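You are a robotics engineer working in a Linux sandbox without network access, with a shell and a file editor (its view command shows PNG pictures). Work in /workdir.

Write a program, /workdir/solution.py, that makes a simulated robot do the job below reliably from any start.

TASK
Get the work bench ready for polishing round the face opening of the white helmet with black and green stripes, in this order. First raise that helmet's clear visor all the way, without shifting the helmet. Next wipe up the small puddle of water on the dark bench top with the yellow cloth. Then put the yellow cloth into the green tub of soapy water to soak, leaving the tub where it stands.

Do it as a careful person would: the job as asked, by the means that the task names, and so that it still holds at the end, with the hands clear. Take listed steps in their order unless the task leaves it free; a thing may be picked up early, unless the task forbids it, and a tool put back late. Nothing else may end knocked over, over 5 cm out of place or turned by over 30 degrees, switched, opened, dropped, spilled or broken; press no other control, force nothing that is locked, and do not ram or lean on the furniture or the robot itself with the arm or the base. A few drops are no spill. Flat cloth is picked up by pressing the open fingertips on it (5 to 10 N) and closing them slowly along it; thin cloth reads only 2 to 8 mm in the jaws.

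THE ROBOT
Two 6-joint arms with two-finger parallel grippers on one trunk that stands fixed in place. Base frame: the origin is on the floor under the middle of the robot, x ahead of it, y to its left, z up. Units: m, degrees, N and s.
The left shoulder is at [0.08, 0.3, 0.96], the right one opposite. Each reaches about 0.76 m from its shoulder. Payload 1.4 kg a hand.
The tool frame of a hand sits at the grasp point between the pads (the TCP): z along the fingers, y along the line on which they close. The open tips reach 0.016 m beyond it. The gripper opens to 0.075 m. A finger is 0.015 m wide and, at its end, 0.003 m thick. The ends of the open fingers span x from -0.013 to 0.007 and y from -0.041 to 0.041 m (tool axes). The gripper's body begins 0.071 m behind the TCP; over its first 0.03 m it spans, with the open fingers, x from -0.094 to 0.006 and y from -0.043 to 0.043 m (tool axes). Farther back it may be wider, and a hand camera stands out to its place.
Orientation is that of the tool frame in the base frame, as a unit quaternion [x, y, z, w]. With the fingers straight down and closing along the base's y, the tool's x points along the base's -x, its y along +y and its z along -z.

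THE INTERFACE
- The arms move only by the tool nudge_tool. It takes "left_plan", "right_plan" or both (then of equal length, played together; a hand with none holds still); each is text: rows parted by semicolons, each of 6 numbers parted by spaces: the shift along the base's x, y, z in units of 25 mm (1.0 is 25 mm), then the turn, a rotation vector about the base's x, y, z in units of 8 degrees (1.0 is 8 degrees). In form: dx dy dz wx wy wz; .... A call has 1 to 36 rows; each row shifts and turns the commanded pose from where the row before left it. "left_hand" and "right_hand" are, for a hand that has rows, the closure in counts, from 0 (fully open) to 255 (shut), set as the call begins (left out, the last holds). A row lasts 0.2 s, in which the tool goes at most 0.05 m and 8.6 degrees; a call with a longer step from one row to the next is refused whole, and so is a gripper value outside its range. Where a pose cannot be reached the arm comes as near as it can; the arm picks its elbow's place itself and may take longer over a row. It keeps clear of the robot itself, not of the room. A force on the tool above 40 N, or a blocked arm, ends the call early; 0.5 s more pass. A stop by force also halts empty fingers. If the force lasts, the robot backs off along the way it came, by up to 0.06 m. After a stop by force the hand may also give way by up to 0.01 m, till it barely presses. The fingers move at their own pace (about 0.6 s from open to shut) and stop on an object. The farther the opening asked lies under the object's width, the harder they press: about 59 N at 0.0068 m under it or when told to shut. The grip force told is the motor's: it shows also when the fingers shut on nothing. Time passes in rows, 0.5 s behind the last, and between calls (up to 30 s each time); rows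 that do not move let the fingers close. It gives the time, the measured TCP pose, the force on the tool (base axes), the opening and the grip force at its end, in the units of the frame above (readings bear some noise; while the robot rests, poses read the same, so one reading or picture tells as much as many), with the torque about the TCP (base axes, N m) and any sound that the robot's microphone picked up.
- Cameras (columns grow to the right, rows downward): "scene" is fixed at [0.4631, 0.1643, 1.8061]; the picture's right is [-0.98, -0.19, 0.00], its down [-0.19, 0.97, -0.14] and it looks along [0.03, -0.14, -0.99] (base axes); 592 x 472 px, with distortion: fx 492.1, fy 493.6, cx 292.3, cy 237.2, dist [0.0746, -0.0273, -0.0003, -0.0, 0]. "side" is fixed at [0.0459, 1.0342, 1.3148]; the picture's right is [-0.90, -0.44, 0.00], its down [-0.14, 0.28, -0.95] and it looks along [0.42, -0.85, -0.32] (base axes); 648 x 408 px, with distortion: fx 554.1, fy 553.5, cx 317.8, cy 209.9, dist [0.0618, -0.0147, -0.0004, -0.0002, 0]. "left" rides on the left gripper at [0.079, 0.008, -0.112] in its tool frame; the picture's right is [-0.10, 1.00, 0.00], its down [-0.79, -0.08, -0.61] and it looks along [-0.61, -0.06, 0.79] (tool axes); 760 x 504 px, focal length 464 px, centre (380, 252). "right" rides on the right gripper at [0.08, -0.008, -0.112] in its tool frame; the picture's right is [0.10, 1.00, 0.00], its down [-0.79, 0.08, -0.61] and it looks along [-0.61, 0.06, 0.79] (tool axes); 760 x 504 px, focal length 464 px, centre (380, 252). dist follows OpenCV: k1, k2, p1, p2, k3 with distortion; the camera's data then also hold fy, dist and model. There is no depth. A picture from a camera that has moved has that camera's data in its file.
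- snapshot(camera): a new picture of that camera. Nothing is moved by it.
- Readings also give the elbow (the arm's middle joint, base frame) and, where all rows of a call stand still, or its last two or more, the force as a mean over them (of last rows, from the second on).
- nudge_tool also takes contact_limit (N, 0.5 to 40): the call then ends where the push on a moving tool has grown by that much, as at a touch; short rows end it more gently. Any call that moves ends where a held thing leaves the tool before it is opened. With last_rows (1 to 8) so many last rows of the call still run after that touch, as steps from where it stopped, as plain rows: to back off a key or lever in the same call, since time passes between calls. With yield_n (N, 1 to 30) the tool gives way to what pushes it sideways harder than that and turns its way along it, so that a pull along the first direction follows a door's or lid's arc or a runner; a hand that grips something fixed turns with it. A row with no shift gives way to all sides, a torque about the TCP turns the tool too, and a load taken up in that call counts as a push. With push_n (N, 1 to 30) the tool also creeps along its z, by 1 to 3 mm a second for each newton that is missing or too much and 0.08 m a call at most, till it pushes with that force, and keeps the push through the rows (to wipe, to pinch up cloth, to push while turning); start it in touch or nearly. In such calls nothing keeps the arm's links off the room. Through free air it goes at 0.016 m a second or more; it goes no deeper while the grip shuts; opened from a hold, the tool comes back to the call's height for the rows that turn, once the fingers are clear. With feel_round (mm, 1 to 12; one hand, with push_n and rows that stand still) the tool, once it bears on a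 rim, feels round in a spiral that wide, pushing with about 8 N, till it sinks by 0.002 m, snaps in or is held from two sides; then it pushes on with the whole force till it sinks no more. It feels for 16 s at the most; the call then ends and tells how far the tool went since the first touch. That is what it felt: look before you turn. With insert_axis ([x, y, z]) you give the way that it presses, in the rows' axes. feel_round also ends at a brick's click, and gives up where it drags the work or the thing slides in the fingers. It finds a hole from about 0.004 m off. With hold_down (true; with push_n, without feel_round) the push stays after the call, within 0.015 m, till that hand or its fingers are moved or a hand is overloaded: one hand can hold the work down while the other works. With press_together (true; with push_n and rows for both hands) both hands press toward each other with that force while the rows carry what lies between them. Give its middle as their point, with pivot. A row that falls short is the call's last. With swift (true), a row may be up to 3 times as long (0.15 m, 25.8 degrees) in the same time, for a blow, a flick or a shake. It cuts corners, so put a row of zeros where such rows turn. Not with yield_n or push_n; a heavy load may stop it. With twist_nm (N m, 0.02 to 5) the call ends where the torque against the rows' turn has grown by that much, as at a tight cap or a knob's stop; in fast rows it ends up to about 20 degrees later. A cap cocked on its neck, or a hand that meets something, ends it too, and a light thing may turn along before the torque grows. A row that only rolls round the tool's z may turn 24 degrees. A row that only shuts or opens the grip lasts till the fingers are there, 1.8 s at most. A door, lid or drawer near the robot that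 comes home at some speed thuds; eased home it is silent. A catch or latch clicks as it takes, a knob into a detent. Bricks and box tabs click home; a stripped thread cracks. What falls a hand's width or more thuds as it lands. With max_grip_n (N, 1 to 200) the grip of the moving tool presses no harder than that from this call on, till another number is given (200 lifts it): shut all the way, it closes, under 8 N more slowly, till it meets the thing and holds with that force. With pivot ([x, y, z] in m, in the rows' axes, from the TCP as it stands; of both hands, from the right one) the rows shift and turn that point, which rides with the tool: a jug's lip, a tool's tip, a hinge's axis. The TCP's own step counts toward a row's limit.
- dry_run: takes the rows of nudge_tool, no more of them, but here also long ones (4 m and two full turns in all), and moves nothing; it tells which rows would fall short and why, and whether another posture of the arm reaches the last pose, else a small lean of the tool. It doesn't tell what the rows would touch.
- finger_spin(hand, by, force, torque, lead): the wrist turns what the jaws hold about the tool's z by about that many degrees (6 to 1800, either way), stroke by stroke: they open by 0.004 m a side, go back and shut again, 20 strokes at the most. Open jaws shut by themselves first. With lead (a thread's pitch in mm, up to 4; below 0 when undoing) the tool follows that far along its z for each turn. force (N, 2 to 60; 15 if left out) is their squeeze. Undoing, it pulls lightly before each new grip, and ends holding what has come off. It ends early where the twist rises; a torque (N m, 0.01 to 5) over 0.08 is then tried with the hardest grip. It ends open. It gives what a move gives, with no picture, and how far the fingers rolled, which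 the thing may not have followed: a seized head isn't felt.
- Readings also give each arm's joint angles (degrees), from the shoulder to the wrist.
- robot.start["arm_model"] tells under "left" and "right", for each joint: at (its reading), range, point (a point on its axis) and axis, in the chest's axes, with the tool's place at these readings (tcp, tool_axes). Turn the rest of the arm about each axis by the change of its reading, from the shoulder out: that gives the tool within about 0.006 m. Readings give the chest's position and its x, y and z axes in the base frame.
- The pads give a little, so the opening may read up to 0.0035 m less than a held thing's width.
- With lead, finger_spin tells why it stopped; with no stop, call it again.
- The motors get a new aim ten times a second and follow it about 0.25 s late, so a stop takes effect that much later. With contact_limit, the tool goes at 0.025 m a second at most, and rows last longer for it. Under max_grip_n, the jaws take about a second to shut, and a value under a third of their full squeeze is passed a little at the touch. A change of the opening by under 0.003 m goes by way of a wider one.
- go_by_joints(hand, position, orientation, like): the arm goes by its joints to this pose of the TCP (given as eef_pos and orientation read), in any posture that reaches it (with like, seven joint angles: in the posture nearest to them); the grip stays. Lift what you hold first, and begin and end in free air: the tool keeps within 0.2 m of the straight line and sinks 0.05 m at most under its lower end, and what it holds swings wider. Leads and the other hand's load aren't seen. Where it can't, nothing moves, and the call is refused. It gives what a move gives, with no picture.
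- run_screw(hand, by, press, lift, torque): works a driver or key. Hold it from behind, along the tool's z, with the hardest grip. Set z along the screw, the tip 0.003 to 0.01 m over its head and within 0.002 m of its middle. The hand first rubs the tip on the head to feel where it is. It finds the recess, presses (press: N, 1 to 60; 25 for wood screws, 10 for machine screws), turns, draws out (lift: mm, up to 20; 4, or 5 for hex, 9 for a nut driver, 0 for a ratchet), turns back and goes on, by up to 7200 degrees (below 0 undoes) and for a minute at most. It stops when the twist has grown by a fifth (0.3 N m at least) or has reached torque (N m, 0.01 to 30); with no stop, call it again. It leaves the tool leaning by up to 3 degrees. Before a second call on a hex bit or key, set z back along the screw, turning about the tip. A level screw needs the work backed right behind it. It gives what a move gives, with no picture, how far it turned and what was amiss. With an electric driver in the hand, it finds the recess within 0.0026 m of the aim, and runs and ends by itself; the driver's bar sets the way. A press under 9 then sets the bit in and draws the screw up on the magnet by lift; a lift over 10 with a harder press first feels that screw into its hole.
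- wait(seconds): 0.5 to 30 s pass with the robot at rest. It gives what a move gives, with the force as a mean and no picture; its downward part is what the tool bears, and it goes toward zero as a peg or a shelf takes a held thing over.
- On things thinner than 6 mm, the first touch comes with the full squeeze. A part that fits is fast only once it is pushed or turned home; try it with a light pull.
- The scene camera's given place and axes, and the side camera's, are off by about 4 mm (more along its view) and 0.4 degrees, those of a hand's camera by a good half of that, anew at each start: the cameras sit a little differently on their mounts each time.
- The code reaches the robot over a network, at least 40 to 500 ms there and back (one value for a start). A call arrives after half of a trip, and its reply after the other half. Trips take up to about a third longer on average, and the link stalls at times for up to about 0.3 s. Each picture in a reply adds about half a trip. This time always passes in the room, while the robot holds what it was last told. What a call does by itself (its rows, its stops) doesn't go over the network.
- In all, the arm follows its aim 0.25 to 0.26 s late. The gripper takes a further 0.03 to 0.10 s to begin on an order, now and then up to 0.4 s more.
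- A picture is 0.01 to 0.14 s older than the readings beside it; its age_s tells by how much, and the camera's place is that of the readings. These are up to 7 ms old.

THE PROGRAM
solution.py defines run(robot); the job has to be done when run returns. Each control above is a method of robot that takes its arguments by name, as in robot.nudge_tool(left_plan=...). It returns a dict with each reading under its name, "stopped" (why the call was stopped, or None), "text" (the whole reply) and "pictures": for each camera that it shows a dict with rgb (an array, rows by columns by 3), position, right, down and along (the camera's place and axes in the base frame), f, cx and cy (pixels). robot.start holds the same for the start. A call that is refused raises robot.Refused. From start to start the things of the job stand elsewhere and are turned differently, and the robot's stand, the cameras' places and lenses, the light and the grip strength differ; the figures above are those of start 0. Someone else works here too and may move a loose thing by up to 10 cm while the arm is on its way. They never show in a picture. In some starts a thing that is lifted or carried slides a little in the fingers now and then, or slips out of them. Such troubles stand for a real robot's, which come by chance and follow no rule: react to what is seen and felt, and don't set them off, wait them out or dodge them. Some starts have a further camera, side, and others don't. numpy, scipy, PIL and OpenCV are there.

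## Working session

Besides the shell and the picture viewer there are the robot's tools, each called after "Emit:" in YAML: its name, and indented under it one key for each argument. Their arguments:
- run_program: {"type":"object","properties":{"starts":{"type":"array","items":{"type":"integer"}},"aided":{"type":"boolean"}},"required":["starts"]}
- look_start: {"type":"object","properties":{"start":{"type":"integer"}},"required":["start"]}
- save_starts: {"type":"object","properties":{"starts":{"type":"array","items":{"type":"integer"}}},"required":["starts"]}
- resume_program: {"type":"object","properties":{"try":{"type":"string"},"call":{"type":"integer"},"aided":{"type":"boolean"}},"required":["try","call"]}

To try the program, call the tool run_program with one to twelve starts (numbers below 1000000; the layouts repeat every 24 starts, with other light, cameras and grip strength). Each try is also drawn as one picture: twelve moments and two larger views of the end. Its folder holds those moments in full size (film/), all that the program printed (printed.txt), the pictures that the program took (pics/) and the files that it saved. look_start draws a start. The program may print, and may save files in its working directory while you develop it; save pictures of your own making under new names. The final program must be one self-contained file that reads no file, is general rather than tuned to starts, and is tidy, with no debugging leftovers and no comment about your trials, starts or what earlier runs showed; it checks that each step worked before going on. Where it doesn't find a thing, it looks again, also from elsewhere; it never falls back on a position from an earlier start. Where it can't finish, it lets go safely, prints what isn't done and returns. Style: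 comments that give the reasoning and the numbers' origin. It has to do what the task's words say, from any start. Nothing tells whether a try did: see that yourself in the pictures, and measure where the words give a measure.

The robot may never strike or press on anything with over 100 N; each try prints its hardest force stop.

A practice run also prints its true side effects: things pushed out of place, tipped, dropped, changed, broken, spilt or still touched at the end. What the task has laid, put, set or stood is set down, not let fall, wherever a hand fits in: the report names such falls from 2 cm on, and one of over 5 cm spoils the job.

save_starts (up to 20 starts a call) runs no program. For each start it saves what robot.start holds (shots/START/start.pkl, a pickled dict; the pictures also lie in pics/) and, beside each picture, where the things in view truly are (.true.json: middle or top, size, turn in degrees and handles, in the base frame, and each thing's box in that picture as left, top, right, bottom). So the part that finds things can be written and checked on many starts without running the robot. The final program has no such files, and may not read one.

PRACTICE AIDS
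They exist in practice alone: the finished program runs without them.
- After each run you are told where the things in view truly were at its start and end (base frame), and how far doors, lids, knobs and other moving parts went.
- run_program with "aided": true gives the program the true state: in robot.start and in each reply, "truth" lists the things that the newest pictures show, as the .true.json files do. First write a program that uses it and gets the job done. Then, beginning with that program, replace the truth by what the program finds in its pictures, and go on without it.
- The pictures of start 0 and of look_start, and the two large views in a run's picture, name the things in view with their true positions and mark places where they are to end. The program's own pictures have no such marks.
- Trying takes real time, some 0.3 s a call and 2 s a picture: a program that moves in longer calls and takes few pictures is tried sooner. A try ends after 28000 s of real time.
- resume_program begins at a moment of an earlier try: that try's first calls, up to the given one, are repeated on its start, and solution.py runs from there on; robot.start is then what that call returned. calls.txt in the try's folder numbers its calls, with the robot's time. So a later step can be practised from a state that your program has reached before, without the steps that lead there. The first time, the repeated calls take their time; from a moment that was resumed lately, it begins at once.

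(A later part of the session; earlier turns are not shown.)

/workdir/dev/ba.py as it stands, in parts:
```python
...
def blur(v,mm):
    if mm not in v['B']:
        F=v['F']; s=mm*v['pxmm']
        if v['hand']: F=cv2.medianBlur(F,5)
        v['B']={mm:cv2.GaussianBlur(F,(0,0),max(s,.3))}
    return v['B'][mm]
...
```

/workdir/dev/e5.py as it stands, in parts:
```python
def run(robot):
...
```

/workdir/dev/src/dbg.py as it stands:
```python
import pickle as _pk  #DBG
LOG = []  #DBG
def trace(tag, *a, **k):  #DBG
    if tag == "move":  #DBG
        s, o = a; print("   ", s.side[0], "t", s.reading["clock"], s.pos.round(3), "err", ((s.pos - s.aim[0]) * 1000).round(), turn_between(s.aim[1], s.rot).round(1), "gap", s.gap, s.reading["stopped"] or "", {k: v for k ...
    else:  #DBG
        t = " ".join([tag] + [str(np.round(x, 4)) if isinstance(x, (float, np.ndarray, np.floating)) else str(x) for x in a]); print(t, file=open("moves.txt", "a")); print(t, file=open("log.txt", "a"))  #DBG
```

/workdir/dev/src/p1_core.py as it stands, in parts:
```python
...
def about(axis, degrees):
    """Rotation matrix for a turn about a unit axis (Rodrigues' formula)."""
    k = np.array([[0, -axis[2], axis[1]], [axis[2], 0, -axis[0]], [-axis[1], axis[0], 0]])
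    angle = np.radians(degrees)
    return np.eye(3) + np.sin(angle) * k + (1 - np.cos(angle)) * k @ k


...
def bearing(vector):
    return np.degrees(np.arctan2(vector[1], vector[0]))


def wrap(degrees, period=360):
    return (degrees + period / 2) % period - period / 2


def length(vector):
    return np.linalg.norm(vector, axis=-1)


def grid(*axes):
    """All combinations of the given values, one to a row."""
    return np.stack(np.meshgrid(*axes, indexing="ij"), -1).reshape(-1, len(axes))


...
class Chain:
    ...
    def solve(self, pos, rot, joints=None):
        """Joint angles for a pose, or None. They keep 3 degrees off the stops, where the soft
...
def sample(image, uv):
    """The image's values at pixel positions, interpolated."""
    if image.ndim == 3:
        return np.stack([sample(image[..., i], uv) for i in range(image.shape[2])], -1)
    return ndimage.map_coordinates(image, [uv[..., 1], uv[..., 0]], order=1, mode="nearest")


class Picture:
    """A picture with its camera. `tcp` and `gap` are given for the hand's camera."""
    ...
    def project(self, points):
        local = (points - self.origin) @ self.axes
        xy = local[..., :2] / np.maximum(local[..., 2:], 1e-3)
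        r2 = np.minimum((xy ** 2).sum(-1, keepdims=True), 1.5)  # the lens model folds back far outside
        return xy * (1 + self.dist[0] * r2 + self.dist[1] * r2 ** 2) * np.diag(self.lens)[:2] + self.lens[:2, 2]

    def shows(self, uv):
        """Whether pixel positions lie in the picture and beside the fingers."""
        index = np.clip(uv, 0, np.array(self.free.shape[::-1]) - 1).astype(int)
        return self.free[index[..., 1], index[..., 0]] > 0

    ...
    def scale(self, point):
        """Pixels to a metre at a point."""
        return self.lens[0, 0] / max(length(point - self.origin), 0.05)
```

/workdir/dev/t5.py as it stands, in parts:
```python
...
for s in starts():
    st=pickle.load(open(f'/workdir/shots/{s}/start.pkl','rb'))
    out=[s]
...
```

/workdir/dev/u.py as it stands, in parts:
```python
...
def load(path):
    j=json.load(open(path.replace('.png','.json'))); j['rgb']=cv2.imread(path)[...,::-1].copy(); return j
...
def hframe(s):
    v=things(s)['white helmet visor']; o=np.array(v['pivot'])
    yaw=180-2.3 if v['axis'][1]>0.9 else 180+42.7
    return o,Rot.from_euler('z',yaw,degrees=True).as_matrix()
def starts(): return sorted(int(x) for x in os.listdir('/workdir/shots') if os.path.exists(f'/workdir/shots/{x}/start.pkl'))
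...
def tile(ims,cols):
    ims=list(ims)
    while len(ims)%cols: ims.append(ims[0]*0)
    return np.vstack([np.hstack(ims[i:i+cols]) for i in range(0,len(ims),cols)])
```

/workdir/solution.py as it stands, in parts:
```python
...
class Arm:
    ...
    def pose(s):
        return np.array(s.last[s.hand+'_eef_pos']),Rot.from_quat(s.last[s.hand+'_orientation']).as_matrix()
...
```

View /workdir/dev/z.png

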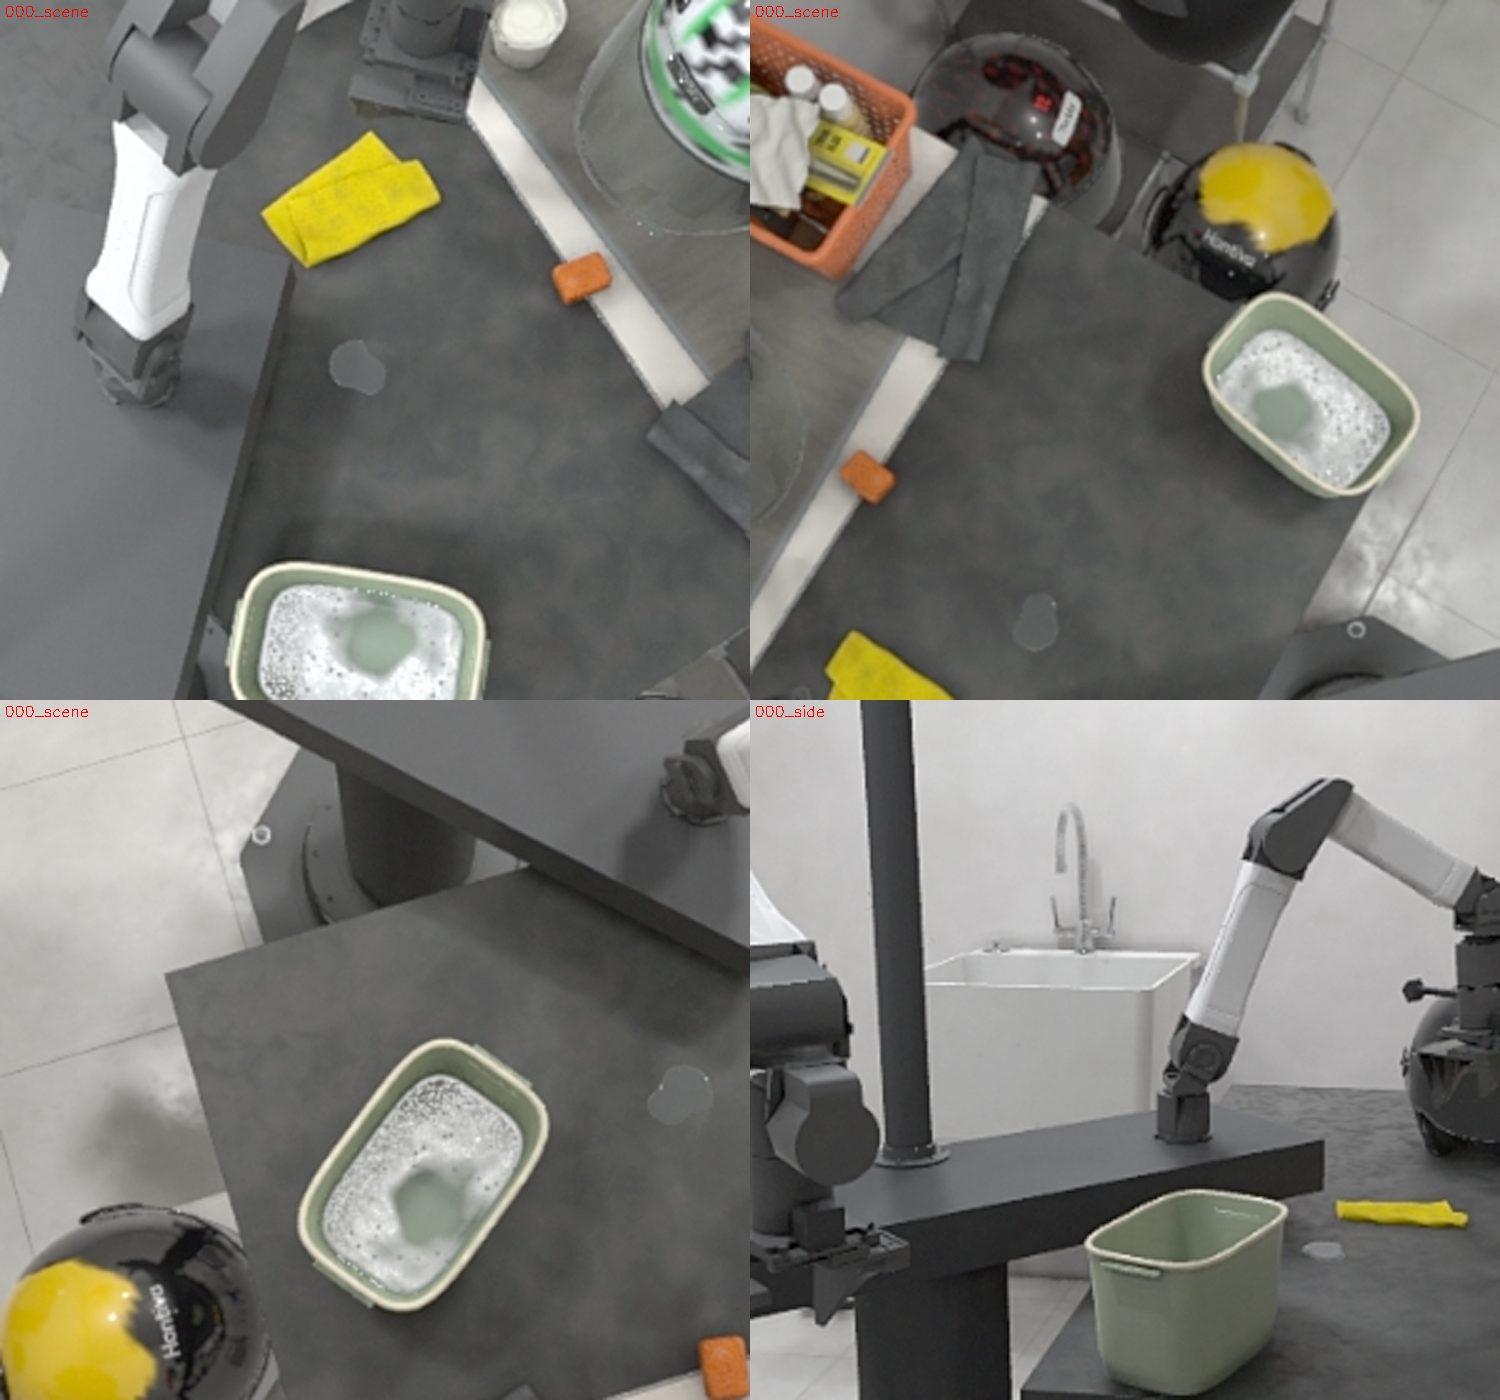

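```bash
cd /workdir/dev; python - <<'E'
import pickle,numpy as np
C,ch=pickle.load(open('paint.pkl','rb'))
rows=[''.join(r[1:-1]) for r in ch[1:38]][::-1]
open('src/paint.txt','w').write('\n'.join(rows).replace(' ','#')+'\n')
E
cat > src/p2_helmet.py <<'E'
# ---------------------------------------------------------------------------------- the helmet
# Helmet frame: origin in the middle of the visor's hinge line, x out of the face opening, z up.
# The shape, the paint and the visor's edge were measured on pictures of this model of helmet.

HINGE_HEIGHT = 0.126  # over the bench
SHELL_AXES, SHELL_CENTRE = np.array([0.139, 0.126, 0.135]), np.array([0.004, 0, 0.007])
VISOR_STOP = 75.0  # the hinge's travel from shut to fully raised

# The paint as seen from the hinge, 3 degrees to a sign: rows from behind the crown (111 degrees
# up) to the face opening (3), columns from the helmet's right (-81) to its left (81).
PAINT = """
@PAINT@"""
# Lightness and greenness of each sign, with the shell's white as 1.
INKS = {"#": (0.13, 0.01), "X": (0.29, 0.02), "+": (0.5, 0.03), "-": (0.74, 0.02), ".": (0.99, 0.04),
        "G": (0.54, 0.53), "g": (0.76, 0.33), "D": (0.39, 0.27)}


class Shell:
    """Points of the painted shell with their normals and colours; every `stride`-th sign."""

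    def __init__(self, stride):
        inks = np.array([[INKS[sign] for sign in row] for row in PAINT.split()])
        inks = ndimage.gaussian_filter(inks, (0.8 * (stride - 1), 0.8 * (stride - 1), 0))
        up, across = np.radians(grid(np.arange(111, 2, -3 * stride), np.arange(-81, 82, 3 * stride))).T
        ways = np.c_[np.cos(across) * np.cos(up), np.sin(across), np.cos(across) * np.sin(up)]
        on = ways / length(ways / SHELL_AXES)[:, None]
        self.points, self.normals = on + SHELL_CENTRE, on / SHELL_AXES ** 2 / length(on / SHELL_AXES ** 2)[:, None]
        self.colours, self.area = inks[::stride, ::stride].reshape(-1, 2), np.cos(across)
        self.blur = 0.0025 if stride == 1 else 0.007  # the pictures are blurred to match


FINE_SHELL, COARSE_SHELL = Shell(1), Shell(2)


def visor_edge(angle, around=0.0):
    """Points of the visor's lower edge in the helmet frame, `around` degrees from its middle."""
    a = np.radians(around)
    drop = 0.0329 + 0.0192 * np.sin(a) ** 2 - 0.0283 * np.sin(a) ** 4
    edge = np.stack([0.2039 * np.cos(a) ** 0.712, 0.1217 * np.sin(a), -drop], -1)  # at 20 degrees
    return edge @ about(Y, 20 - angle).T


class Helmet:
    """A pose of the upright helmet: `state` is the hinge's place, the yaw and a skew.

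    The hand is truly turned some degrees from where it is read. The skew is that turn about the
    TCP; with it, a fit in the hand's picture places the helmet rightly against the fingertips.
    """

    def __init__(self, state, match=0.0, seen=0):
        self.state, self.match, self.seen = np.array(state, float), match, seen
        self.hinge, self.yaw = self.state[:3], self.state[3]
        self.skew = Rotation.from_rotvec(self.state[4:], degrees=True).as_matrix()

    def place(self, points):
        return self.hinge + points @ about(Z, self.yaw).T

    def as_seen(self, picture, points):
        """Where the picture's camera, as it is read, must take helmet points to be."""
        points = self.place(points)
        return points if picture.tcp is None else picture.tcp + (points - picture.tcp) @ self.skew.T


def paint_channels(picture, near, blur):
    """Lightness and greenness, without the small highlights, blurred by `blur` m at `near`."""
    red, green, blue = picture.rgb.transpose(2, 0, 1)
    channels = np.dstack([picture.grey, 1.5 * np.maximum(green - (red + blue) / 2, 0)])
    if picture.tcp is not None:
        channels = cv2.medianBlur(channels, 5)
    front = near + 0.11 * (picture.origin - near) / length(picture.origin - near)
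    return cv2.GaussianBlur(channels, (0, 0), blur * picture.scale(front))


def correlation(a, b, weights):
    """Weighted correlation of two sets of colours, over the last two axes."""
    w = weights[..., None] / (weights.sum(-1)[..., None, None] + 1e-9)
    a, b = a - (a * w).sum(-2, keepdims=True), b - (b * w).sum(-2, keepdims=True)
    return (a * b * w).sum((-1, -2)) / np.sqrt((a * a * w).sum((-1, -2)) * (b * b * w).sum((-1, -2)) + 1e-9)


def fit_helmet(picture, guess, spread):
    """Slide the painted shell over the picture till it fits (Gauss-Newton, coarse then fine).
    `spread` tells how far each part of the state may be from the guess."""
    state, spread = guess.state.copy(), np.array(spread)
    deltas = np.diag([0.0005] * 3 + [0.15] * 4)
    for shell, rounds in ((COARSE_SHELL, 5), (FINE_SHELL, 6)):
        channels = paint_channels(picture, state[:3], shell.blur)
        for _ in range(rounds):
            helmet = Helmet(state)
            points = helmet.as_seen(picture, shell.points)
            normals = helmet.as_seen(picture, shell.points + shell.normals) - points
            facing = ((picture.origin - points) * normals).sum(1) / length(picture.origin - points)
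            use = (facing > 0.35) & picture.shows(picture.project(points))
            if use.sum() < 20:
                return Helmet(state)
            colours, weights = shell.colours[use], (facing * shell.area)[use]

            def look(trial):
                return sample(channels, picture.project(Helmet(trial).as_seen(picture, shell.points[use])))

            # The light: a gain that varies with the normal, and some haze on the lightness.
            seen, lit = look(state), np.c_[shell.normals[use], np.ones(use.sum())]
            terms = np.r_[np.c_[lit * colours[:, :1], lit[:, 3]], np.c_[lit * colours[:, 1:], 0 * lit[:, 3]]]
            weighted = terms.T * np.r_[weights, weights]
            light = np.linalg.solve(weighted @ terms + np.diag([0.5, 0.5, 0.5, 1e-6, 0.5]), weighted @ seen.T.ravel())
            gain = np.maximum(lit @ light[:4], 30)[:, None]
            error = (seen - [light[4], 0]) / gain - colours
            # Neighbouring points err alike, so each counts as if it were 0.25 off; those more than
            # 0.15 off (reflections, things in front) count less.
            robust = np.repeat(weights / (1 + (error ** 2).sum(1) / 0.15 ** 2), 2) / 0.25 ** 2
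            jac = np.stack([((look(state + d) - look(state - d)) / gain).ravel() / (2 * d.sum()) for d in deltas], 1)
            state = state - np.linalg.solve((jac.T * robust) @ jac + np.diag(spread ** -2.0),
                                            (jac.T * robust) @ error.ravel() + (state - guess.state) / spread ** 2)
    return Helmet(state, correlation(seen, colours, weights), use.sum())


def is_match(helmet):
    return helmet.match > 0.88 and helmet.seen > 120


def find_helmet(picture, near=None):
    """Search the picture for the helmet: all over the bench, or within 0.14 m of a known pose."""
    by_hand = picture.tcp is not None
    if near is None:
        middle, reach, yaws = np.array([0.4, 0, BENCH + HINGE_HEIGHT]), 1.0, np.arange(0, 360, 12)
    else:
        middle, reach, yaws = near.hinge, 0.14, near.yaw + np.arange(-36, 37, 12)
    steps = np.arange(-reach, reach + 0.001, 0.014)
    # A hand's skew of 6 degrees shifts the helmet's seeming height by up to 0.04 m.
    hinges = middle + grid(steps, steps, np.arange(-0.042, 0.043, 0.014) if by_hand else [0.0])
    hinges = hinges[length(hinges - picture.origin) > 0.2]
    if near is None:
        middle = picture.origin + picture.axes[:, 2] * (0.5 if by_hand else 1.0)
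    channels = paint_channels(picture, middle, COARSE_SHELL.blur)

    # Only places with green paint in view are worth trying at every yaw.
    red, green, blue = cv2.blur(picture.rgb, (3, 3)).transpose(2, 0, 1)
    striped = (green > 1.3 * red + 5) & (green > 1.2 * blue + 5) & (picture.free > 0)
    if striped.sum() < 30:
        return None
    distance = ndimage.distance_transform_edt(~striped)
    uv = picture.project(hinges + 0.04 * Z)
    inside = np.clip(uv, 0, np.array(distance.shape[::-1]) - 1)
    hinges = hinges[(sample(distance, inside) + length(uv - inside)) * length(hinges - picture.origin)
                    < 0.17 * picture.lens[0, 0]]
    shell, tries = COARSE_SHELL, []
    for yaw in yaws:
        points, normals = shell.points @ about(Z, yaw).T, shell.normals @ about(Z, yaw).T
        for part in np.array_split(hinges, len(hinges) // 2000 + 1):
            rays = picture.origin - part
            uv = picture.project(part[:, None] + points)
            weights = shell.area * picture.shows(uv) * (
                rays @ normals.T - (points * normals).sum(1) > 0.3 * length(rays)[:, None])
            index = np.clip(uv + 0.5, 0, np.array(distance.shape[::-1]) - 1).astype(int)
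            score = correlation(channels[index[..., 1], index[..., 0]], shell.colours, weights)
            # A small patch matches by chance more easily.
            tries.append(np.c_[score - 1.5 / np.sqrt(weights.sum(1) + 1), part, np.full(len(part), yaw)])
    tries, fits = np.vstack(tries), []
    spread = [0.03, 0.03, 0.02, 15, 3, 3, 3] if by_hand else [0.03, 0.03, 0.003, 15, 1, 1, 1]
    while len(tries) and len(fits) < 5:
        best = tries[tries[:, 0].argmax(), 1:]
        fits.append(fit_helmet(picture, Helmet(np.r_[best, 0, 0, 0]), spread))
        if fits[-1].match > 0.94 and fits[-1].seen > 300:
            break
        tries = tries[(length(tries[:, 1:4] - best[:3]) > 0.03) | (np.abs(wrap(tries[:, 4] - best[3])) > 20)]
    trace("find_helmet", [(round(f.match, 3), f.seen) for f in fits])  #DBG
    return max(filter(is_match, fits), key=lambda fit: fit.match, default=None)


def measure_visor(picture, helmet, low, high):
    """The visor's angle between `low` and `high`, or None if its edge does not show.

    The clear visor shows only by its edge, a line 2 to 4 pixels wide. The paint and the outlines
    of other things are steps or soft, which opening and closing the picture leaves as they are.
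    """
    root, kernel = cv2.GaussianBlur(np.sqrt(picture.grey + 10), (0, 0), 0.6), np.ones((5, 5), np.uint8)
    lines = cv2.morphologyEx(root, cv2.MORPH_CLOSE, kernel) - cv2.morphologyEx(root, cv2.MORPH_OPEN, kernel)
    lines = cv2.GaussianBlur(np.minimum(lines, 0.8), (0, 0), 1.5)
    angles, scores = np.arange(low, high, 0.1), []
    for angle in angles:
        uv = picture.project(helmet.as_seen(picture, visor_edge(angle, np.arange(-50, 50, 0.5))))
        uv = uv[picture.shows(uv)]
        scores.append(sample(lines, uv).mean() if len(uv) > 15 else 0)
    trace("  visor", angles[np.argmax(scores)], max(scores), np.median(scores), max([s for a, s in zip(angles, scores) if abs(a - angles[np.argmax(scores)]) > 2.5], default=0.))  #DBG
    return angles[np.argmax(scores)] if max(scores) > np.min(scores) + 0.15 else None


E
cat > build.py <<'E'
import sys,re
final='final' in sys.argv; extra=[a for a in sys.argv[1:] if a!='final']
import glob
parts=sorted(glob.glob('/workdir/dev/src/p[0-9]_*.py'))
s=''.join(open(p).read() for p in parts).replace('@PAINT@',open('/workdir/dev/src/paint.txt').read())
if final: s=''.join(l for l in s.splitlines(True) if '#DBG' not in l)
else: s+='\n'+open('/workdir/dev/src/dbg.py').read()
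for e in extra: s+='\n'+open(e).read()
open('/workdir/solution.py','w').write(s.rstrip('\n')+'\n')
E
cat > lib.py <<'E'
from u import *
import glob as _g,time
exec(''.join(open(p).read() for p in sorted(_g.glob('/workdir/dev/src/p[0-9]_*.py'))).replace('@PAINT@',open('/workdir/dev/src/paint.txt').read()))
TR=[]
def trace(*a,**k): TR.append(a)
def st(s): return pickle.load(open(f'/workdir/shots/{s}/start.pkl','rb'))
E
cat > t10.py <<'E'
from lib import *
for s in starts():
    o,R=hframe(s); S=st(s); out=[s]
    for c in('scene','side'):
        t=time.time(); TR.clear(); h=find_helmet(Picture(S['pictures'][c])); out+=[c,'%.1fs'%(time.time()-t),h and ((h.hinge-o)*1000).round(),h and round(wrap(h.yaw-bearing(R[:,0])),1),[(float(a),int(b)) for a,b in TR[-1][1]] if TR else '']
    print(*out)
E
python t10.py
```

```text
Still running in the background as job /tmp/bash_jobs.1000/b53467c8bbc9 (pid 2102).
```

```bash
cat /tmp/bash_jobs.1000/b53467c8bbc9/stdout /tmp/bash_jobs.1000/b53467c8bbc9/stderr; top -bn1 | head -12
```

```text
top - 18:24:02 up  1:15,  0 users,  load average: 1.82, 1.34, 0.81
Tasks: 76 total, 2 running, 74 sleep, 0 d-sleep, 0 stopped, 0 zombie
%Cpu(s): 43.9 us,  7.3 sy,  0.0 ni, 48.8 id,  0.0 wa,  0.0 hi,  0.0 si,  0.0 st 
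MiB Mem :   3987.2 total,   3342.5 free,    443.2 used,    419.1 buff/cache     
MiB Swap:      0.0 total,      0.0 free,      0.0 used.   3544.0 avail Mem 

  PID USER      PR  NI    VIRT    RES    SHR S  %CPU  %MEM     TIME+ COMMAND
 2110 agent     20   0  541324 140388  53268 R 103.5   3.4  12:32.16 python3.13
    1 root      10 -10   62276  11496   9200 S   0.0   0.3   0:12.59 process_a+
    2 root      20   0       0      0      0 S   0.0   0.0   0:00.00 kthreadd
    3 root      20   0       0      0      0 S   0.0   0.0   0:00.00 pool_work+
    4 root       0 -20       0      0      0 I   0.0   0.0   0:00.00 kworker/R+
```

```bash
kill -- -$(cat /tmp/bash_jobs.1000/b53467c8bbc9/pid); cd /workdir/dev; cat > t11.py <<'E'
from lib import *
import cProfile
S=st(0); p=Picture(S['pictures']['scene'])
cProfile.run('h=find_helmet(p)',sort='tottime'); print(h.state)
E
timeout 200 python t11.py | head -24
```

```text
         21733 function calls (21403 primitive calls) in 6.645 seconds

   Ordered by: internal time

   ncalls  tottime  percall  cumtime  percall filename:lineno(function)
       31    1.759    0.057    2.543    0.082 <string>:374(correlation)
      207    1.539    0.007    1.928    0.009 <string>:242(project)
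      627    1.193    0.002    1.193    0.002 {method 'reduce' of 'numpy.ufunc' objects}
        1    1.156    1.156    6.642    6.642 <string>:421(find_helmet)
       72    0.393    0.005    0.393    0.005 _methods.py:98(_clip)
       41    0.194    0.005    0.469    0.011 <string>:248(shows)
       95    0.153    0.002    0.153    0.002 {method 'astype' of 'numpy.ndarray' objects}
      331    0.040    0.000    0.040    0.000 {built-in method scipy.ndimage._nd_image.geometric_transform}
        3    0.024    0.008    0.024    0.008 {GaussianBlur}
        1    0.017    0.017    0.223    0.223 <string>:381(fit_helmet)
      247    0.013    0.000    0.018    0.000 <string>:23(about)
      165    0.012    0.000    0.158    0.001 <string>:398(look)
        1    0.012    0.012    0.012    0.012 {built-in method scipy.ndimage._nd_image.euclidean_feature_transform}
      178    0.012    0.000    0.013    0.000 <string>:350(__init__)
      187    0.011    0.000    0.025    0.000 <string>:355(place)
        3    0.011    0.004    0.040    0.013 <string>:364(paint_channels)
      177    0.007    0.000    0.007    0.000 shape_base.py:380(stack)
       86    0.007    0.000    0.008    0.000 _index_tricks_impl.py:344(__getitem__)
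      576    0.006    0.000    1.194    0.002 {method 'sum' of 'numpy.ndarray' objects}Exception ignored on flushing sys.stdout:
BrokenPipeError: [Errno 32] Broken pipe
```

```bash
cd /workdir/dev; python - <<'E'
f='src/p2_helmet.py'; s=open(f).read()
a=s.index('class Shell:'); b=s.index('FINE_SHELL, COARSE')
s=s[:a]+'''class Shell:
    """Points of the painted shell with their normals and colours; every `stride`-th sign."""

    def __init__(self, stride):
        inks = np.array([[INKS[sign] for sign in row] for row in PAINT.split()])
        self.inks = ndimage.gaussian_filter(inks, (0.8 * (stride - 1), 0.8 * (stride - 1), 0))
        self.blur = 0.0025 if stride == 1 else 0.007  # the pictures are blurred to match
        up, across = np.radians(grid(np.arange(111, 2, -3 * stride), np.arange(-81, 82, 3 * stride))).T
        ways = np.c_[np.cos(across) * np.cos(up), np.sin(across), np.cos(across) * np.sin(up)]
        on = ways / length(ways / SHELL_AXES)[:, None]
        self.points, self.normals = on + SHELL_CENTRE, on / SHELL_AXES ** 2 / length(on / SHELL_AXES ** 2)[:, None]
        self.colours, self.area = self.inks[::stride, ::stride].reshape(-1, 2), np.cos(across)

    def toward(self, ways):
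        """The colours in the given directions from the hinge, and where the paint is known."""
        up, across = np.degrees(np.arctan2(ways[..., 2], ways[..., 0])), np.degrees(np.arcsin(ways[..., 1]))
        return sample(self.inks, np.stack([across + 81, 111 - up], -1) / 3), (up < 112) & (np.abs(across) < 82)


'''+s[b:]
a=s.index('def correlation'); b=s.index('def fit_helmet')
s=s[:a]+'''def correlation(seen, visible, painted, known):
    """Correlate each row of seen colours with each row of painted ones, under the weights of both.
    Also gives the sums of the weights."""
    total = visible @ known.T + 1e-6
    cross = seen_square = painted_square = 0
    for a, b in zip(np.moveaxis(seen, -1, 0), np.moveaxis(painted, -1, 0)):
        sum_a, sum_b = (visible * a) @ known.T, visible @ (known * b).T
        cross = cross + (visible * a) @ (known * b).T - sum_a * sum_b / total
        seen_square = seen_square + (visible * a * a) @ known.T - sum_a ** 2 / total
        painted_square = painted_square + visible @ (known * b * b).T - sum_b ** 2 / total
    return cross / np.sqrt(np.maximum(seen_square * painted_square, 1e-3)), total


'''+s[b:]
s=s.replace('''return Helmet(state, correlation(seen, colours, weights), use.sum())''','''match, _ = correlation(seen, weights, colours, np.ones(len(weights)))
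    return Helmet(state, match, use.sum())''')
a=s.index('    shell, tries = COARSE_SHELL, []'); b=s.index('    spread = [0.03, 0.03, 0.02')
s=s[:a]+'''    if not len(hinges):
        return None

    # Taken as a ball, the shell is sampled once at each place and then compared at all yaws:
    # 600 directions, spread evenly over its upper half by the golden angle.
    rise, turn = np.linspace(0.03, 1, 600), np.arange(600) * np.pi * (3 - 5 ** 0.5)
    ways = np.c_[np.sqrt(1 - rise ** 2) * np.cos(turn), np.sqrt(1 - rise ** 2) * np.sin(turn), rise]
    painted, known = COARSE_SHELL.toward(np.array([ways @ about(Z, yaw) for yaw in yaws]))
    scores = []
    for part in np.array_split(hinges + SHELL_CENTRE * Z, len(hinges) // 1000 + 1):
        rays, uv = picture.origin - part, picture.project(part[:, None] + SHELL_AXES[2] * ways)
        visible = picture.shows(uv) & (rays @ ways.T - SHELL_AXES[2] > 0.3 * length(rays)[:, None])
        index = np.clip(uv + 0.5, 0, np.array(distance.shape[::-1]) - 1).astype(int)
        match, count = correlation(channels[index[..., 1], index[..., 0]], 1.0 * visible, painted, 1.0 * known)
        scores.append(match - 1.5 / np.sqrt(count + 1))  # a small patch matches by chance more easily
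    tries = np.c_[np.vstack(scores).ravel(), np.repeat(hinges, len(yaws), 0), np.tile(yaws, len(hinges))]
    fits = []
'''+s[b:]
s=s.replace("np.arange(0, 360, 12)","np.arange(0, 360, 8)").replace("np.arange(-36, 37, 12)","np.arange(-40, 41, 8)")
open(f,'w').write(s)
E
timeout 500 python -u t10.py
```

```text
0 scene 0.8s [-5.  1. -2.] 0.2 [(0.946, 1227)] side 1.5s [ 3.  8. -1.] 0.7 [(0.952, 1094)]
1 scene 0.4s [3. 1. 2.] -0.1 [(0.941, 1364)] side 0.6s [ 3.  5. -0.] 0.0 [(0.943, 1010)]
2 scene 0.5s [-7. -4. -2.] -0.2 [(0.955, 1302)] side 2.0s None None [(0.658, 225), (0.696, 528), (0.697, 230), (0.676, 158), (0.641, 469)]
3 scene 0.7s [-1. -7. -2.] -0.5 [(0.941, 1309)] side 1.4s [-6. 27. -4.] 0.6 [(0.944, 1106)]
5 scene 0.5s [ 0.  7. -0.] -0.1 [(0.947, 365)] side 1.1s [-4. 12. -3.] 0.4 [(0.95, 1074)]
6 scene 1.2s [0. 2. 0.] 0.2 [(0.939, 1276), (0.707, 728), (0.733, 748), (0.757, 660), (0.625, 769)] side 1.8s [-5. -5. -0.] -0.2 [(0.926, 909), (0.926, 907), (0.926, 909), (0.926, 909), (0.926, 907)]
7 scene 1.0s [-2.  1. -2.] -0.0 [(0.937, 1309), (0.772, 532), (0.667, 804), (0.702, 618), (0.591, 557)] side 1.2s [ 2. -6. -1.] -2.0 [(0.883, 574), (0.881, 572), (0.853, 549), (0.72, 514), (0.767, 171)]
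8 scene 0.7s [-5. -6.  1.] -0.2 [(0.941, 1296)] side 1.1s [ 2.  1. -1.] -0.6 [(0.897, 626), (0.875, 601), (0.673, 865), (0.898, 629), (0.667, 871)]
9 scene 0.5s [ 3. -0.  0.] 0.1 [(0.943, 1332)] side 1.0s [ 1. 10. -2.] 0.7 [(0.944, 1081)]
10 scene 0.4s [-7. -2.  0.] -0.1 [(0.941, 1368)] side 0.8s [ 4.  7. -0.] 1.0 [(0.946, 1050)]
11 scene 0.4s [3. 1. 1.] 0.2 [(0.947, 1354)] side 0.9s [-5. 11. -2.] 0.5 [(0.946, 1132)]
12 scene 0.7s [-5. -6. -4.] 0.3 [(0.942, 1309)] side 1.6s [ 1. -9. -3.] 0.6 [(0.9, 753), (0.909, 779), (0.843, 658), (0.82, 381), (0.852, 388)]
13 scene 0.9s [ 8. -8. -2.] 0.1 [(0.941, 1328)] side 1.4s [ 6. -9. -3.] -1.0 [(0.91, 588), (0.911, 588), (0.905, 566), (0.905, 586), (0.777, 287)]
14 scene 0.7s [ 8. -3. -0.] -0.1 [(0.953, 1291)] side 1.0s [  6. -13.  -4.] -0.6 [(0.94, 870), (0.94, 869), (0.783, 562), (0.82, 487), (0.784, 657)]
15 scene 0.6s [-0.  2. -0.] -0.1 [(0.944, 1315)] side 1.1s [-7. 16. -5.] 0.5 [(0.946, 1092)]
17 scene 0.6s [-5. -9.  1.] -0.3 [(0.949, 1397)] side 2.0s [-2.  9. -3.] 0.8 [(0.941, 1022)]
18 scene 0.4s [2. 4. 2.] -0.1 [(0.947, 1004)] side 0.8s [13. -8. -3.] -0.7 [(0.9, 659), (0.743, 689), (0.898, 658), (0.744, 675), (0.765, 342)]
19 scene 0.9s [ 0. -0. -4.] 0.1 [(0.937, 1272), (0.778, 493), (0.674, 734), (0.7, 519), (0.669, 531)] side 1.1s [ 3.  5. -4.] 0.6 [(0.944, 1032)]
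20 scene 1.1s [-6.  2. -5.] 0.1 [(0.94, 1315), (0.596, 611), (0.724, 636), (0.692, 835), (0.684, 801)] side 0.7s [  4. -16.  -3.] -0.7 [(0.879, 605), (0.884, 625), (0.658, 939), (0.626, 933), (0.833, 545)]
21 scene 0.8s [  3. -10.  -3.] 0.1 [(0.937, 1303), (0.782, 522), (0.645, 557), (0.696, 600), (0.668, 789)] side 0.8s [  2. -14.  -5.] 0.3 [(0.932, 910), (0.932, 908), (0.794, 586), (0.777, 619), (0.785, 308)]
```

```bash
cd /workdir/dev; sed -i 's/fits\[-1\].match > 0.94 and/fits[-1].match > 0.92 and/' src/p2_helmet.py; cat > t12.py <<'E'
from lib import *
rng=np.random.default_rng(0)
for d in sorted(glob.glob('/workdir/runs/008*/log.pkl')):
    for i,e in enumerate(pickle.load(open(d,'rb'))):
        if not e['visor'] or e['cam']!='left' or e['tag'] in('lift71','lift73','lift76.5','down'): continue
        o=np.array(e['visor']['pivot']); p=Picture(e['pic'],e['pose'][0],.075 if e['tag'] in('before','after') else 0)
        near=Helmet(np.r_[o+np.r_[rng.uniform(-.07,.07,2),0],e['hy']+rng.uniform(-15,15),0,0,0])
        t=time.time(); TR.clear(); h=find_helmet(p,None if i%5==0 else near); out=[d.split('/')[3][9:],i,e['tag'],'%.1fs'%(time.time()-t),[(float(a),int(b)) for a,b in TR[-1][1]][:3] if TR else '']
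        if h:
            a=measure_visor(p,h,-3,80); out+=[((h.hinge-o)*1000).round(),round(wrap(h.yaw-e['hy']),1),h.state[4:].round(1),'| %.1f'%(TR[-1][1]-e['visor']['now']),np.round(TR[-1][2:],2), '' if a else 'NONE']
        print(*out)
E
timeout 560 python -u t12.py
```

```text
1 0 before 4.1s [(0.927, 690)] [-4. 18. 10.] 2.4 [ 1.6 -1.   0.3] | 1.2 [0.41 0.11 0.29] 
1 1 before 1.5s [(0.912, 643), (0.912, 641), (0.841, 682)] [-6. 14.  5.] 3.2 [ 0.9 -3.1 -0.5] | 0.6 [0.4  0.11 0.28] 
1 2 before 1.8s [(0.913, 553), (0.913, 564), (0.913, 555)] [-7. 17.  6.] 0.6 [ 2.  -1.   0.5] | 0.9 [0.42 0.12 0.31] 
1 3 before 1.6s [(0.903, 456), (0.903, 462), (0.902, 451)] [-9. 14. 13.] 2.6 [ 0.3 -2.4 -0.1] | 0.5 [0.53 0.07 0.33] 
1 4 far 1.2s [(0.908, 491), (0.908, 495), (0.907, 489)] [-18.  15.  14.] 2.1 [ 1.3 -0.6  0. ] | 0.4 [0.49 0.08 0.33] 
1 5 pre 2.9s [(0.947, 286), (0.944, 275), (0.947, 292)] [-17.   5.  14.] 2.1 [ 0.4 -1.6  0.3] | 0.1 [0.61 0.05 0.16] 
1 6 in 1.4s [(0.958, 127), (0.959, 132), (0.93, 110)] [-21.   2.  13.] 4.0 [-0.3 -1.  -0.4] | -0.2 [0.41 0.02 0.12] 
1 7 lift30 1.3s [(0.94, 261), (0.935, 242), (0.892, 156)] [-18.  12.  16.] 5.4 [ 0.3 -2.4 -0.5] | -0.4 [0.58 0.04 0.16] 
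1 8 lift45 0.9s [(0.921, 350)] [-20.  13.  16.] 5.2 [ 0.3 -1.7 -1. ] | -0.5 [0.57 0.05 0.22] 
1 9 lift60 1.0s [(0.893, 363), (0.891, 363), (0.695, 392)] [-11.  13.  14.] 2.5 [ 1.7 -1.7 -0. ] | -0.4 [0.49 0.06 0.24] 
1 10 lift68 1.5s [(0.925, 376)] [-12.  12.  13.] 3.0 [ 1.9 -1.5 -0.4] | -0.1 [0.58 0.06 0.2 ] 
1 13 lift75 0.6s [(0.923, 395)] [-11.  12.  14.] 2.2 [ 1.4 -1.8 -0. ] | -0.1 [0.55 0.05 0.28] 
1 15 lift78 1.3s [(0.928, 407)] [-9. 11. 14.] 1.2 [ 1.2 -1.8  0.6] | 0.0 [0.54 0.06 0.24] 
1 17 back 0.6s [(0.94, 449)] [-11.  11.  13.] 1.9 [ 1.6 -1.3  0.4] | -0.1 [0.53 0.07 0.19] 
1 18 back2 0.6s [(0.932, 444)] [-14.  15.  13.] 2.8 [ 2.  -1.3 -0.2] | 0.4 [0.54 0.07 0.3 ] 
1 19 far2 0.5s [(0.93, 532)] [-14.  14.  14.] 1.5 [ 1.8 -0.3  0.5] | 0.6 [0.53 0.11 0.34] 
1 20 after 2.3s [(0.932, 683)] [-7. 22.  9.] 2.6 [ 1.7 -1.1 -0.6] | 0.0 [0.57 0.09 0.32] 
1 21 after 0.6s [(0.93, 649)] [-4. 14.  5.] 3.1 [ 1.  -2.6 -0.1] | 0.0 [0.51 0.1  0.29] 
1 22 after 0.8s [(0.933, 555)] [-8. 22.  8.] 0.9 [ 1.6 -0.8 -0.3] | 0.3 [0.55 0.14 0.35] 
1 23 after 0.8s [(0.936, 474)] [-8. 14. 15.] 2.9 [ 0.3 -2.1  0.2] | 0.6 [0.63 0.1  0.4 ] 
12 0 before 3.5s [(0.912, 528), (0.911, 532), (0.809, 246)] [11. -1. -2.] 0.5 [ 3.1  0.6 -0.5] | 0.5 [0.64 0.11 0.42] 
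12 1 far 0.7s [(0.909, 126), (0.914, 118), (0.873, 116)] [ 5. 17. -4.] 10.2 [1.3 0.3 0.1] | 26.5 [0.52 0.15 0.43] 
12 2 pre 0.6s [(0.0, 0), (0.911, 135), (0.799, 99)] [  8. -11.  -6.] -0.1 [ 2.2 -0.8  0.6] | 0.2 [0.63 0.07 0.35] 
12 3 in 0.8s [(0.945, 80), (0.918, 99), (0.0, 0)]
12 4 lift30 0.7s [(0.927, 109), (0.921, 94), (0.0, 0)]
12 5 lift45 3.1s [(0.877, 137), (0.55, 123), (0.78, 180)]
12 6 lift60 0.9s [(0.941, 215), (0.939, 220), (0.828, 168)] [ 9. -3. -4.] 3.3 [ 1.7 -0.6 -0.9] | 0.2 [0.53 0.07 0.37] 
12 7 lift68 1.1s [(0.93, 257), (0.928, 259), (0.926, 256)] [ 9. -4. -4.] 2.1 [ 1.7  0.1 -0.4] | 0.0 [0.43 0.07 0.36] 
12 10 lift75 2.7s [(0.914, 283), (0.774, 226), (0.758, 284)] [ 9. -4. -4.] 2.0 [ 1.5 -0.2 -0.4] | -0.1 [0.57 0.09 0.37] 
12 12 lift78 1.0s [(0.907, 295), (0.905, 294), (0.659, 281)] [ 5. -5. -4.] 1.1 [ 1.3 -0.6  0.4] | -0.2 [0.57 0.09 0.34] 
12 14 back 0.6s [(0.941, 300), (0.941, 300), (0.929, 314)] [10. -3.  2.] 3.3 [ 2.  -0.9 -1.2] | -23.8 [0.45 0.12 0.33] 
12 15 back2 2.5s [(0.943, 280), (0.79, 190), (0.804, 199)] [ 9. -5. -7.] 2.2 [ 2.  -0.4 -0.1] | -28.8 [0.43 0.16 0.38] 
12 16 far2 0.8s [(0.958, 171), (0.955, 164), (0.955, 181)] [11.  6. -7.] 4.0 [ 1.7 -0.  -0.8] | -20.6 [0.55 0.17 0.54] 
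12 17 after 0.7s [(0.938, 554)] [14. -1. -3.] 1.5 [3.2 0.6 0.1] | 1.7 [0.54 0.14 0.47] 
13 0 before 2.4s [(0.927, 741)] [12. -9.  5.] -3.0 [ 0.6 -1.2  0.4] | 1.1 [0.45 0.1  0.29] 
13 1 before 1.0s [(0.896, 645), (0.896, 645), (0.895, 649)] [15. -4.  1.] -2.9 [-1.1 -0.5  0.7] | 0.8 [0.44 0.12 0.25] 
13 2 before 1.1s [(0.918, 661), (0.919, 664), (0.918, 654)] [  6. -11.   5.] -4.8 [ 1.6 -1.8  1. ] | 1.0 [0.42 0.12 0.24] 
13 3 before 0.9s [(0.902, 469), (0.902, 470), (0.898, 468)] [ 8. -7.  9.] -2.4 [0.4 0.1 0.4] | 0.7 [0.49 0.06 0.33] 
13 4 far 1.3s [(0.91, 431), (0.908, 424), (0.868, 377)] [-2. -5. 12.] -0.8 [ 3.1  0.3 -0.6] | 0.4 [0.5  0.08 0.36] 
13 5 pre 2.6s [(0.946, 235), (0.947, 221), (0.376, 370)] [ -1. -17.   9.] -4.5 [2.6 0.3 1.3] | 0.3 [0.65 0.04 0.13] 
13 6 in 0.9s [(0.951, 128), (0.953, 121), (0.938, 153)] [-13. -17.   5.] 0.1 [0.6 1.  0.4] | 0.4 [0.53 0.03 0.11] 
13 7 lift30 1.0s [(0.935, 221), (0.937, 200), (0.932, 234)] [  2. -12.  11.] -5.7 [2.5 0.1 1.1] | 0.1 [0.54 0.04 0.15] 
13 8 lift45 0.6s [(0.922, 325)] [-2. -5. 11.] -1.5 [ 2.2 -0.3  0.2] | -0.4 [0.56 0.05 0.2 ] 
13 9 lift60 1.1s [(0.915, 340), (0.915, 339), (0.914, 336)] [-1. -1. 11.] -1.5 [ 2.6 -0.3  0.6] | -0.7 [0.54 0.05 0.19] 
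13 10 lift68 1.5s [(0.929, 359)] [-3.  1. 10.] -1.1 [ 2.8 -0.1 -0.1] | -0.6 [0.56 0.05 0.21] 
13 13 lift75 0.9s [(0.922, 386)] [-4.  3.  9.] -0.7 [ 3.1 -0.5 -0.4] | -0.2 [0.59 0.06 0.29] 
13 15 lift78 1.9s [(0.927, 392)] [-4.  2. 10.] -1.4 [ 2.8 -0.5 -0.3] | -0.3 [0.51 0.05 0.24] 
13 17 back 0.9s [(0.938, 422)] [-1. -3.  9.] -2.1 [ 3.2 -0.3  0.8] | -0.2 [0.5  0.06 0.21] 
13 18 back2 0.8s [(0.927, 408)] [-1. -5.  9.] -1.5 [ 3.5 -0.1  0.6] | 0.0 [0.52 0.07 0.24] 
13 19 far2 1.0s [(0.927, 470)] [ 3. -9. 10.] -1.4 [3.7 0.2 0.2] | 0.4 [0.55 0.1  0.35] 
13 20 after 3.1s [(0.926, 750)] [12. -9.  2.] -2.9 [ 0.8 -1.5  0.2] | 0.3 [0.41 0.08 0.28] 
13 21 after 0.7s [(0.935, 624)] [12. -2. -1.] -0.8 [-0.4 -0.3  0.1] | 0.2 [0.41 0.08 0.27] 
13 22 after 0.8s [(0.926, 684)] [ 7. -7.  5.] -3.6 [ 1.5 -1.8  0. ] | 0.0 [0.52 0.1  0.27] 
13 23 after 0.7s [(0.936, 497)] [ 8. -4.  8.] -1.0 [ 0.8  0.  -0. ] | 0.9 [0.56 0.1  0.39] 
3 0 before 5.9s [(0.909, 565), (0.774, 219), (0.909, 561)] [  7.  11. -11.] 2.5 [-2.3  2.4  0.2] | 0.4 [0.62 0.08 0.36] 
3 1 far 1.4s [(0.904, 463), (0.902, 469), (0.904, 460)] [ 10.   1. -11.] 0.3 [-2.6  3.2  1. ] | 0.4 [0.56 0.09 0.35] 
3 2 pre 0.9s [(0.926, 352)] [ 16.   4. -14.] 0.7 [-3.1  1.8  0.3] | 0.2 [0.71 0.06 0.22] 
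3 3 in 1.7s [(0.933, 275), (0.927, 262), (0.918, 276)] [ 16.   4. -12.] 1.2 [-3.   1.3  0. ] | 0.1 [0.65 0.05 0.18] 
3 4 lift30 1.1s [(0.931, 319)] [13. -3. -9.] -1.0 [-3.   2.3  1.9] | 0.0 [0.63 0.06 0.17] 
3 5 lift45 4.1s [(0.928, 359)] [14.  8. -9.] 2.5 [-2.9  1.8  0.3] | 0.1 [0.64 0.06 0.26] 
3 6 lift60 1.5s [(0.885, 368), (0.888, 366), (0.889, 366)] [ 13.  13. -11.] 4.5 [-1.9  1.7 -0.1] | 0.4 [0.54 0.07 0.25] 
3 7 lift68 0.8s [(0.923, 401)] [ 11.  10. -11.] 3.7 [-2.   2.4  0.5] | 0.5 [0.59 0.06 0.22] 
3 10 lift75 2.3s [(0.935, 422)] [ 10.   8. -10.] 3.3 [-1.7  2.7  0.6] | 0.4 [0.61 0.06 0.19] 
3 12 lift78 0.7s [(0.93, 448)] [  9.   8. -11.] 3.0 [-1.9  2.3  0.3] | 0.5 [0.5  0.07 0.18] 
3 14 back 1.0s [(0.935, 444)] [ 10.   6. -11.] 2.8 [-2.   2.6  0.5] | 0.5 [0.38 0.07 0.26] 
3 15 back2 3.3s [(0.933, 444)] [ 11.   7. -12.] 2.9 [-2.1  2.5  0.4] | 1.2 [0.53 0.08 0.28] 
3 16 far2 1.0s [(0.926, 485)] [ 13.   4. -16.] 2.8 [-2.4  2.3  0.2] | 1.2 [0.64 0.1  0.44] 
3 17 after 1.0s [(0.935, 576)] [ 10.  12. -12.] 4.5 [-2.3  2.2 -0.3] | 1.8 [0.55 0.12 0.42] 
```

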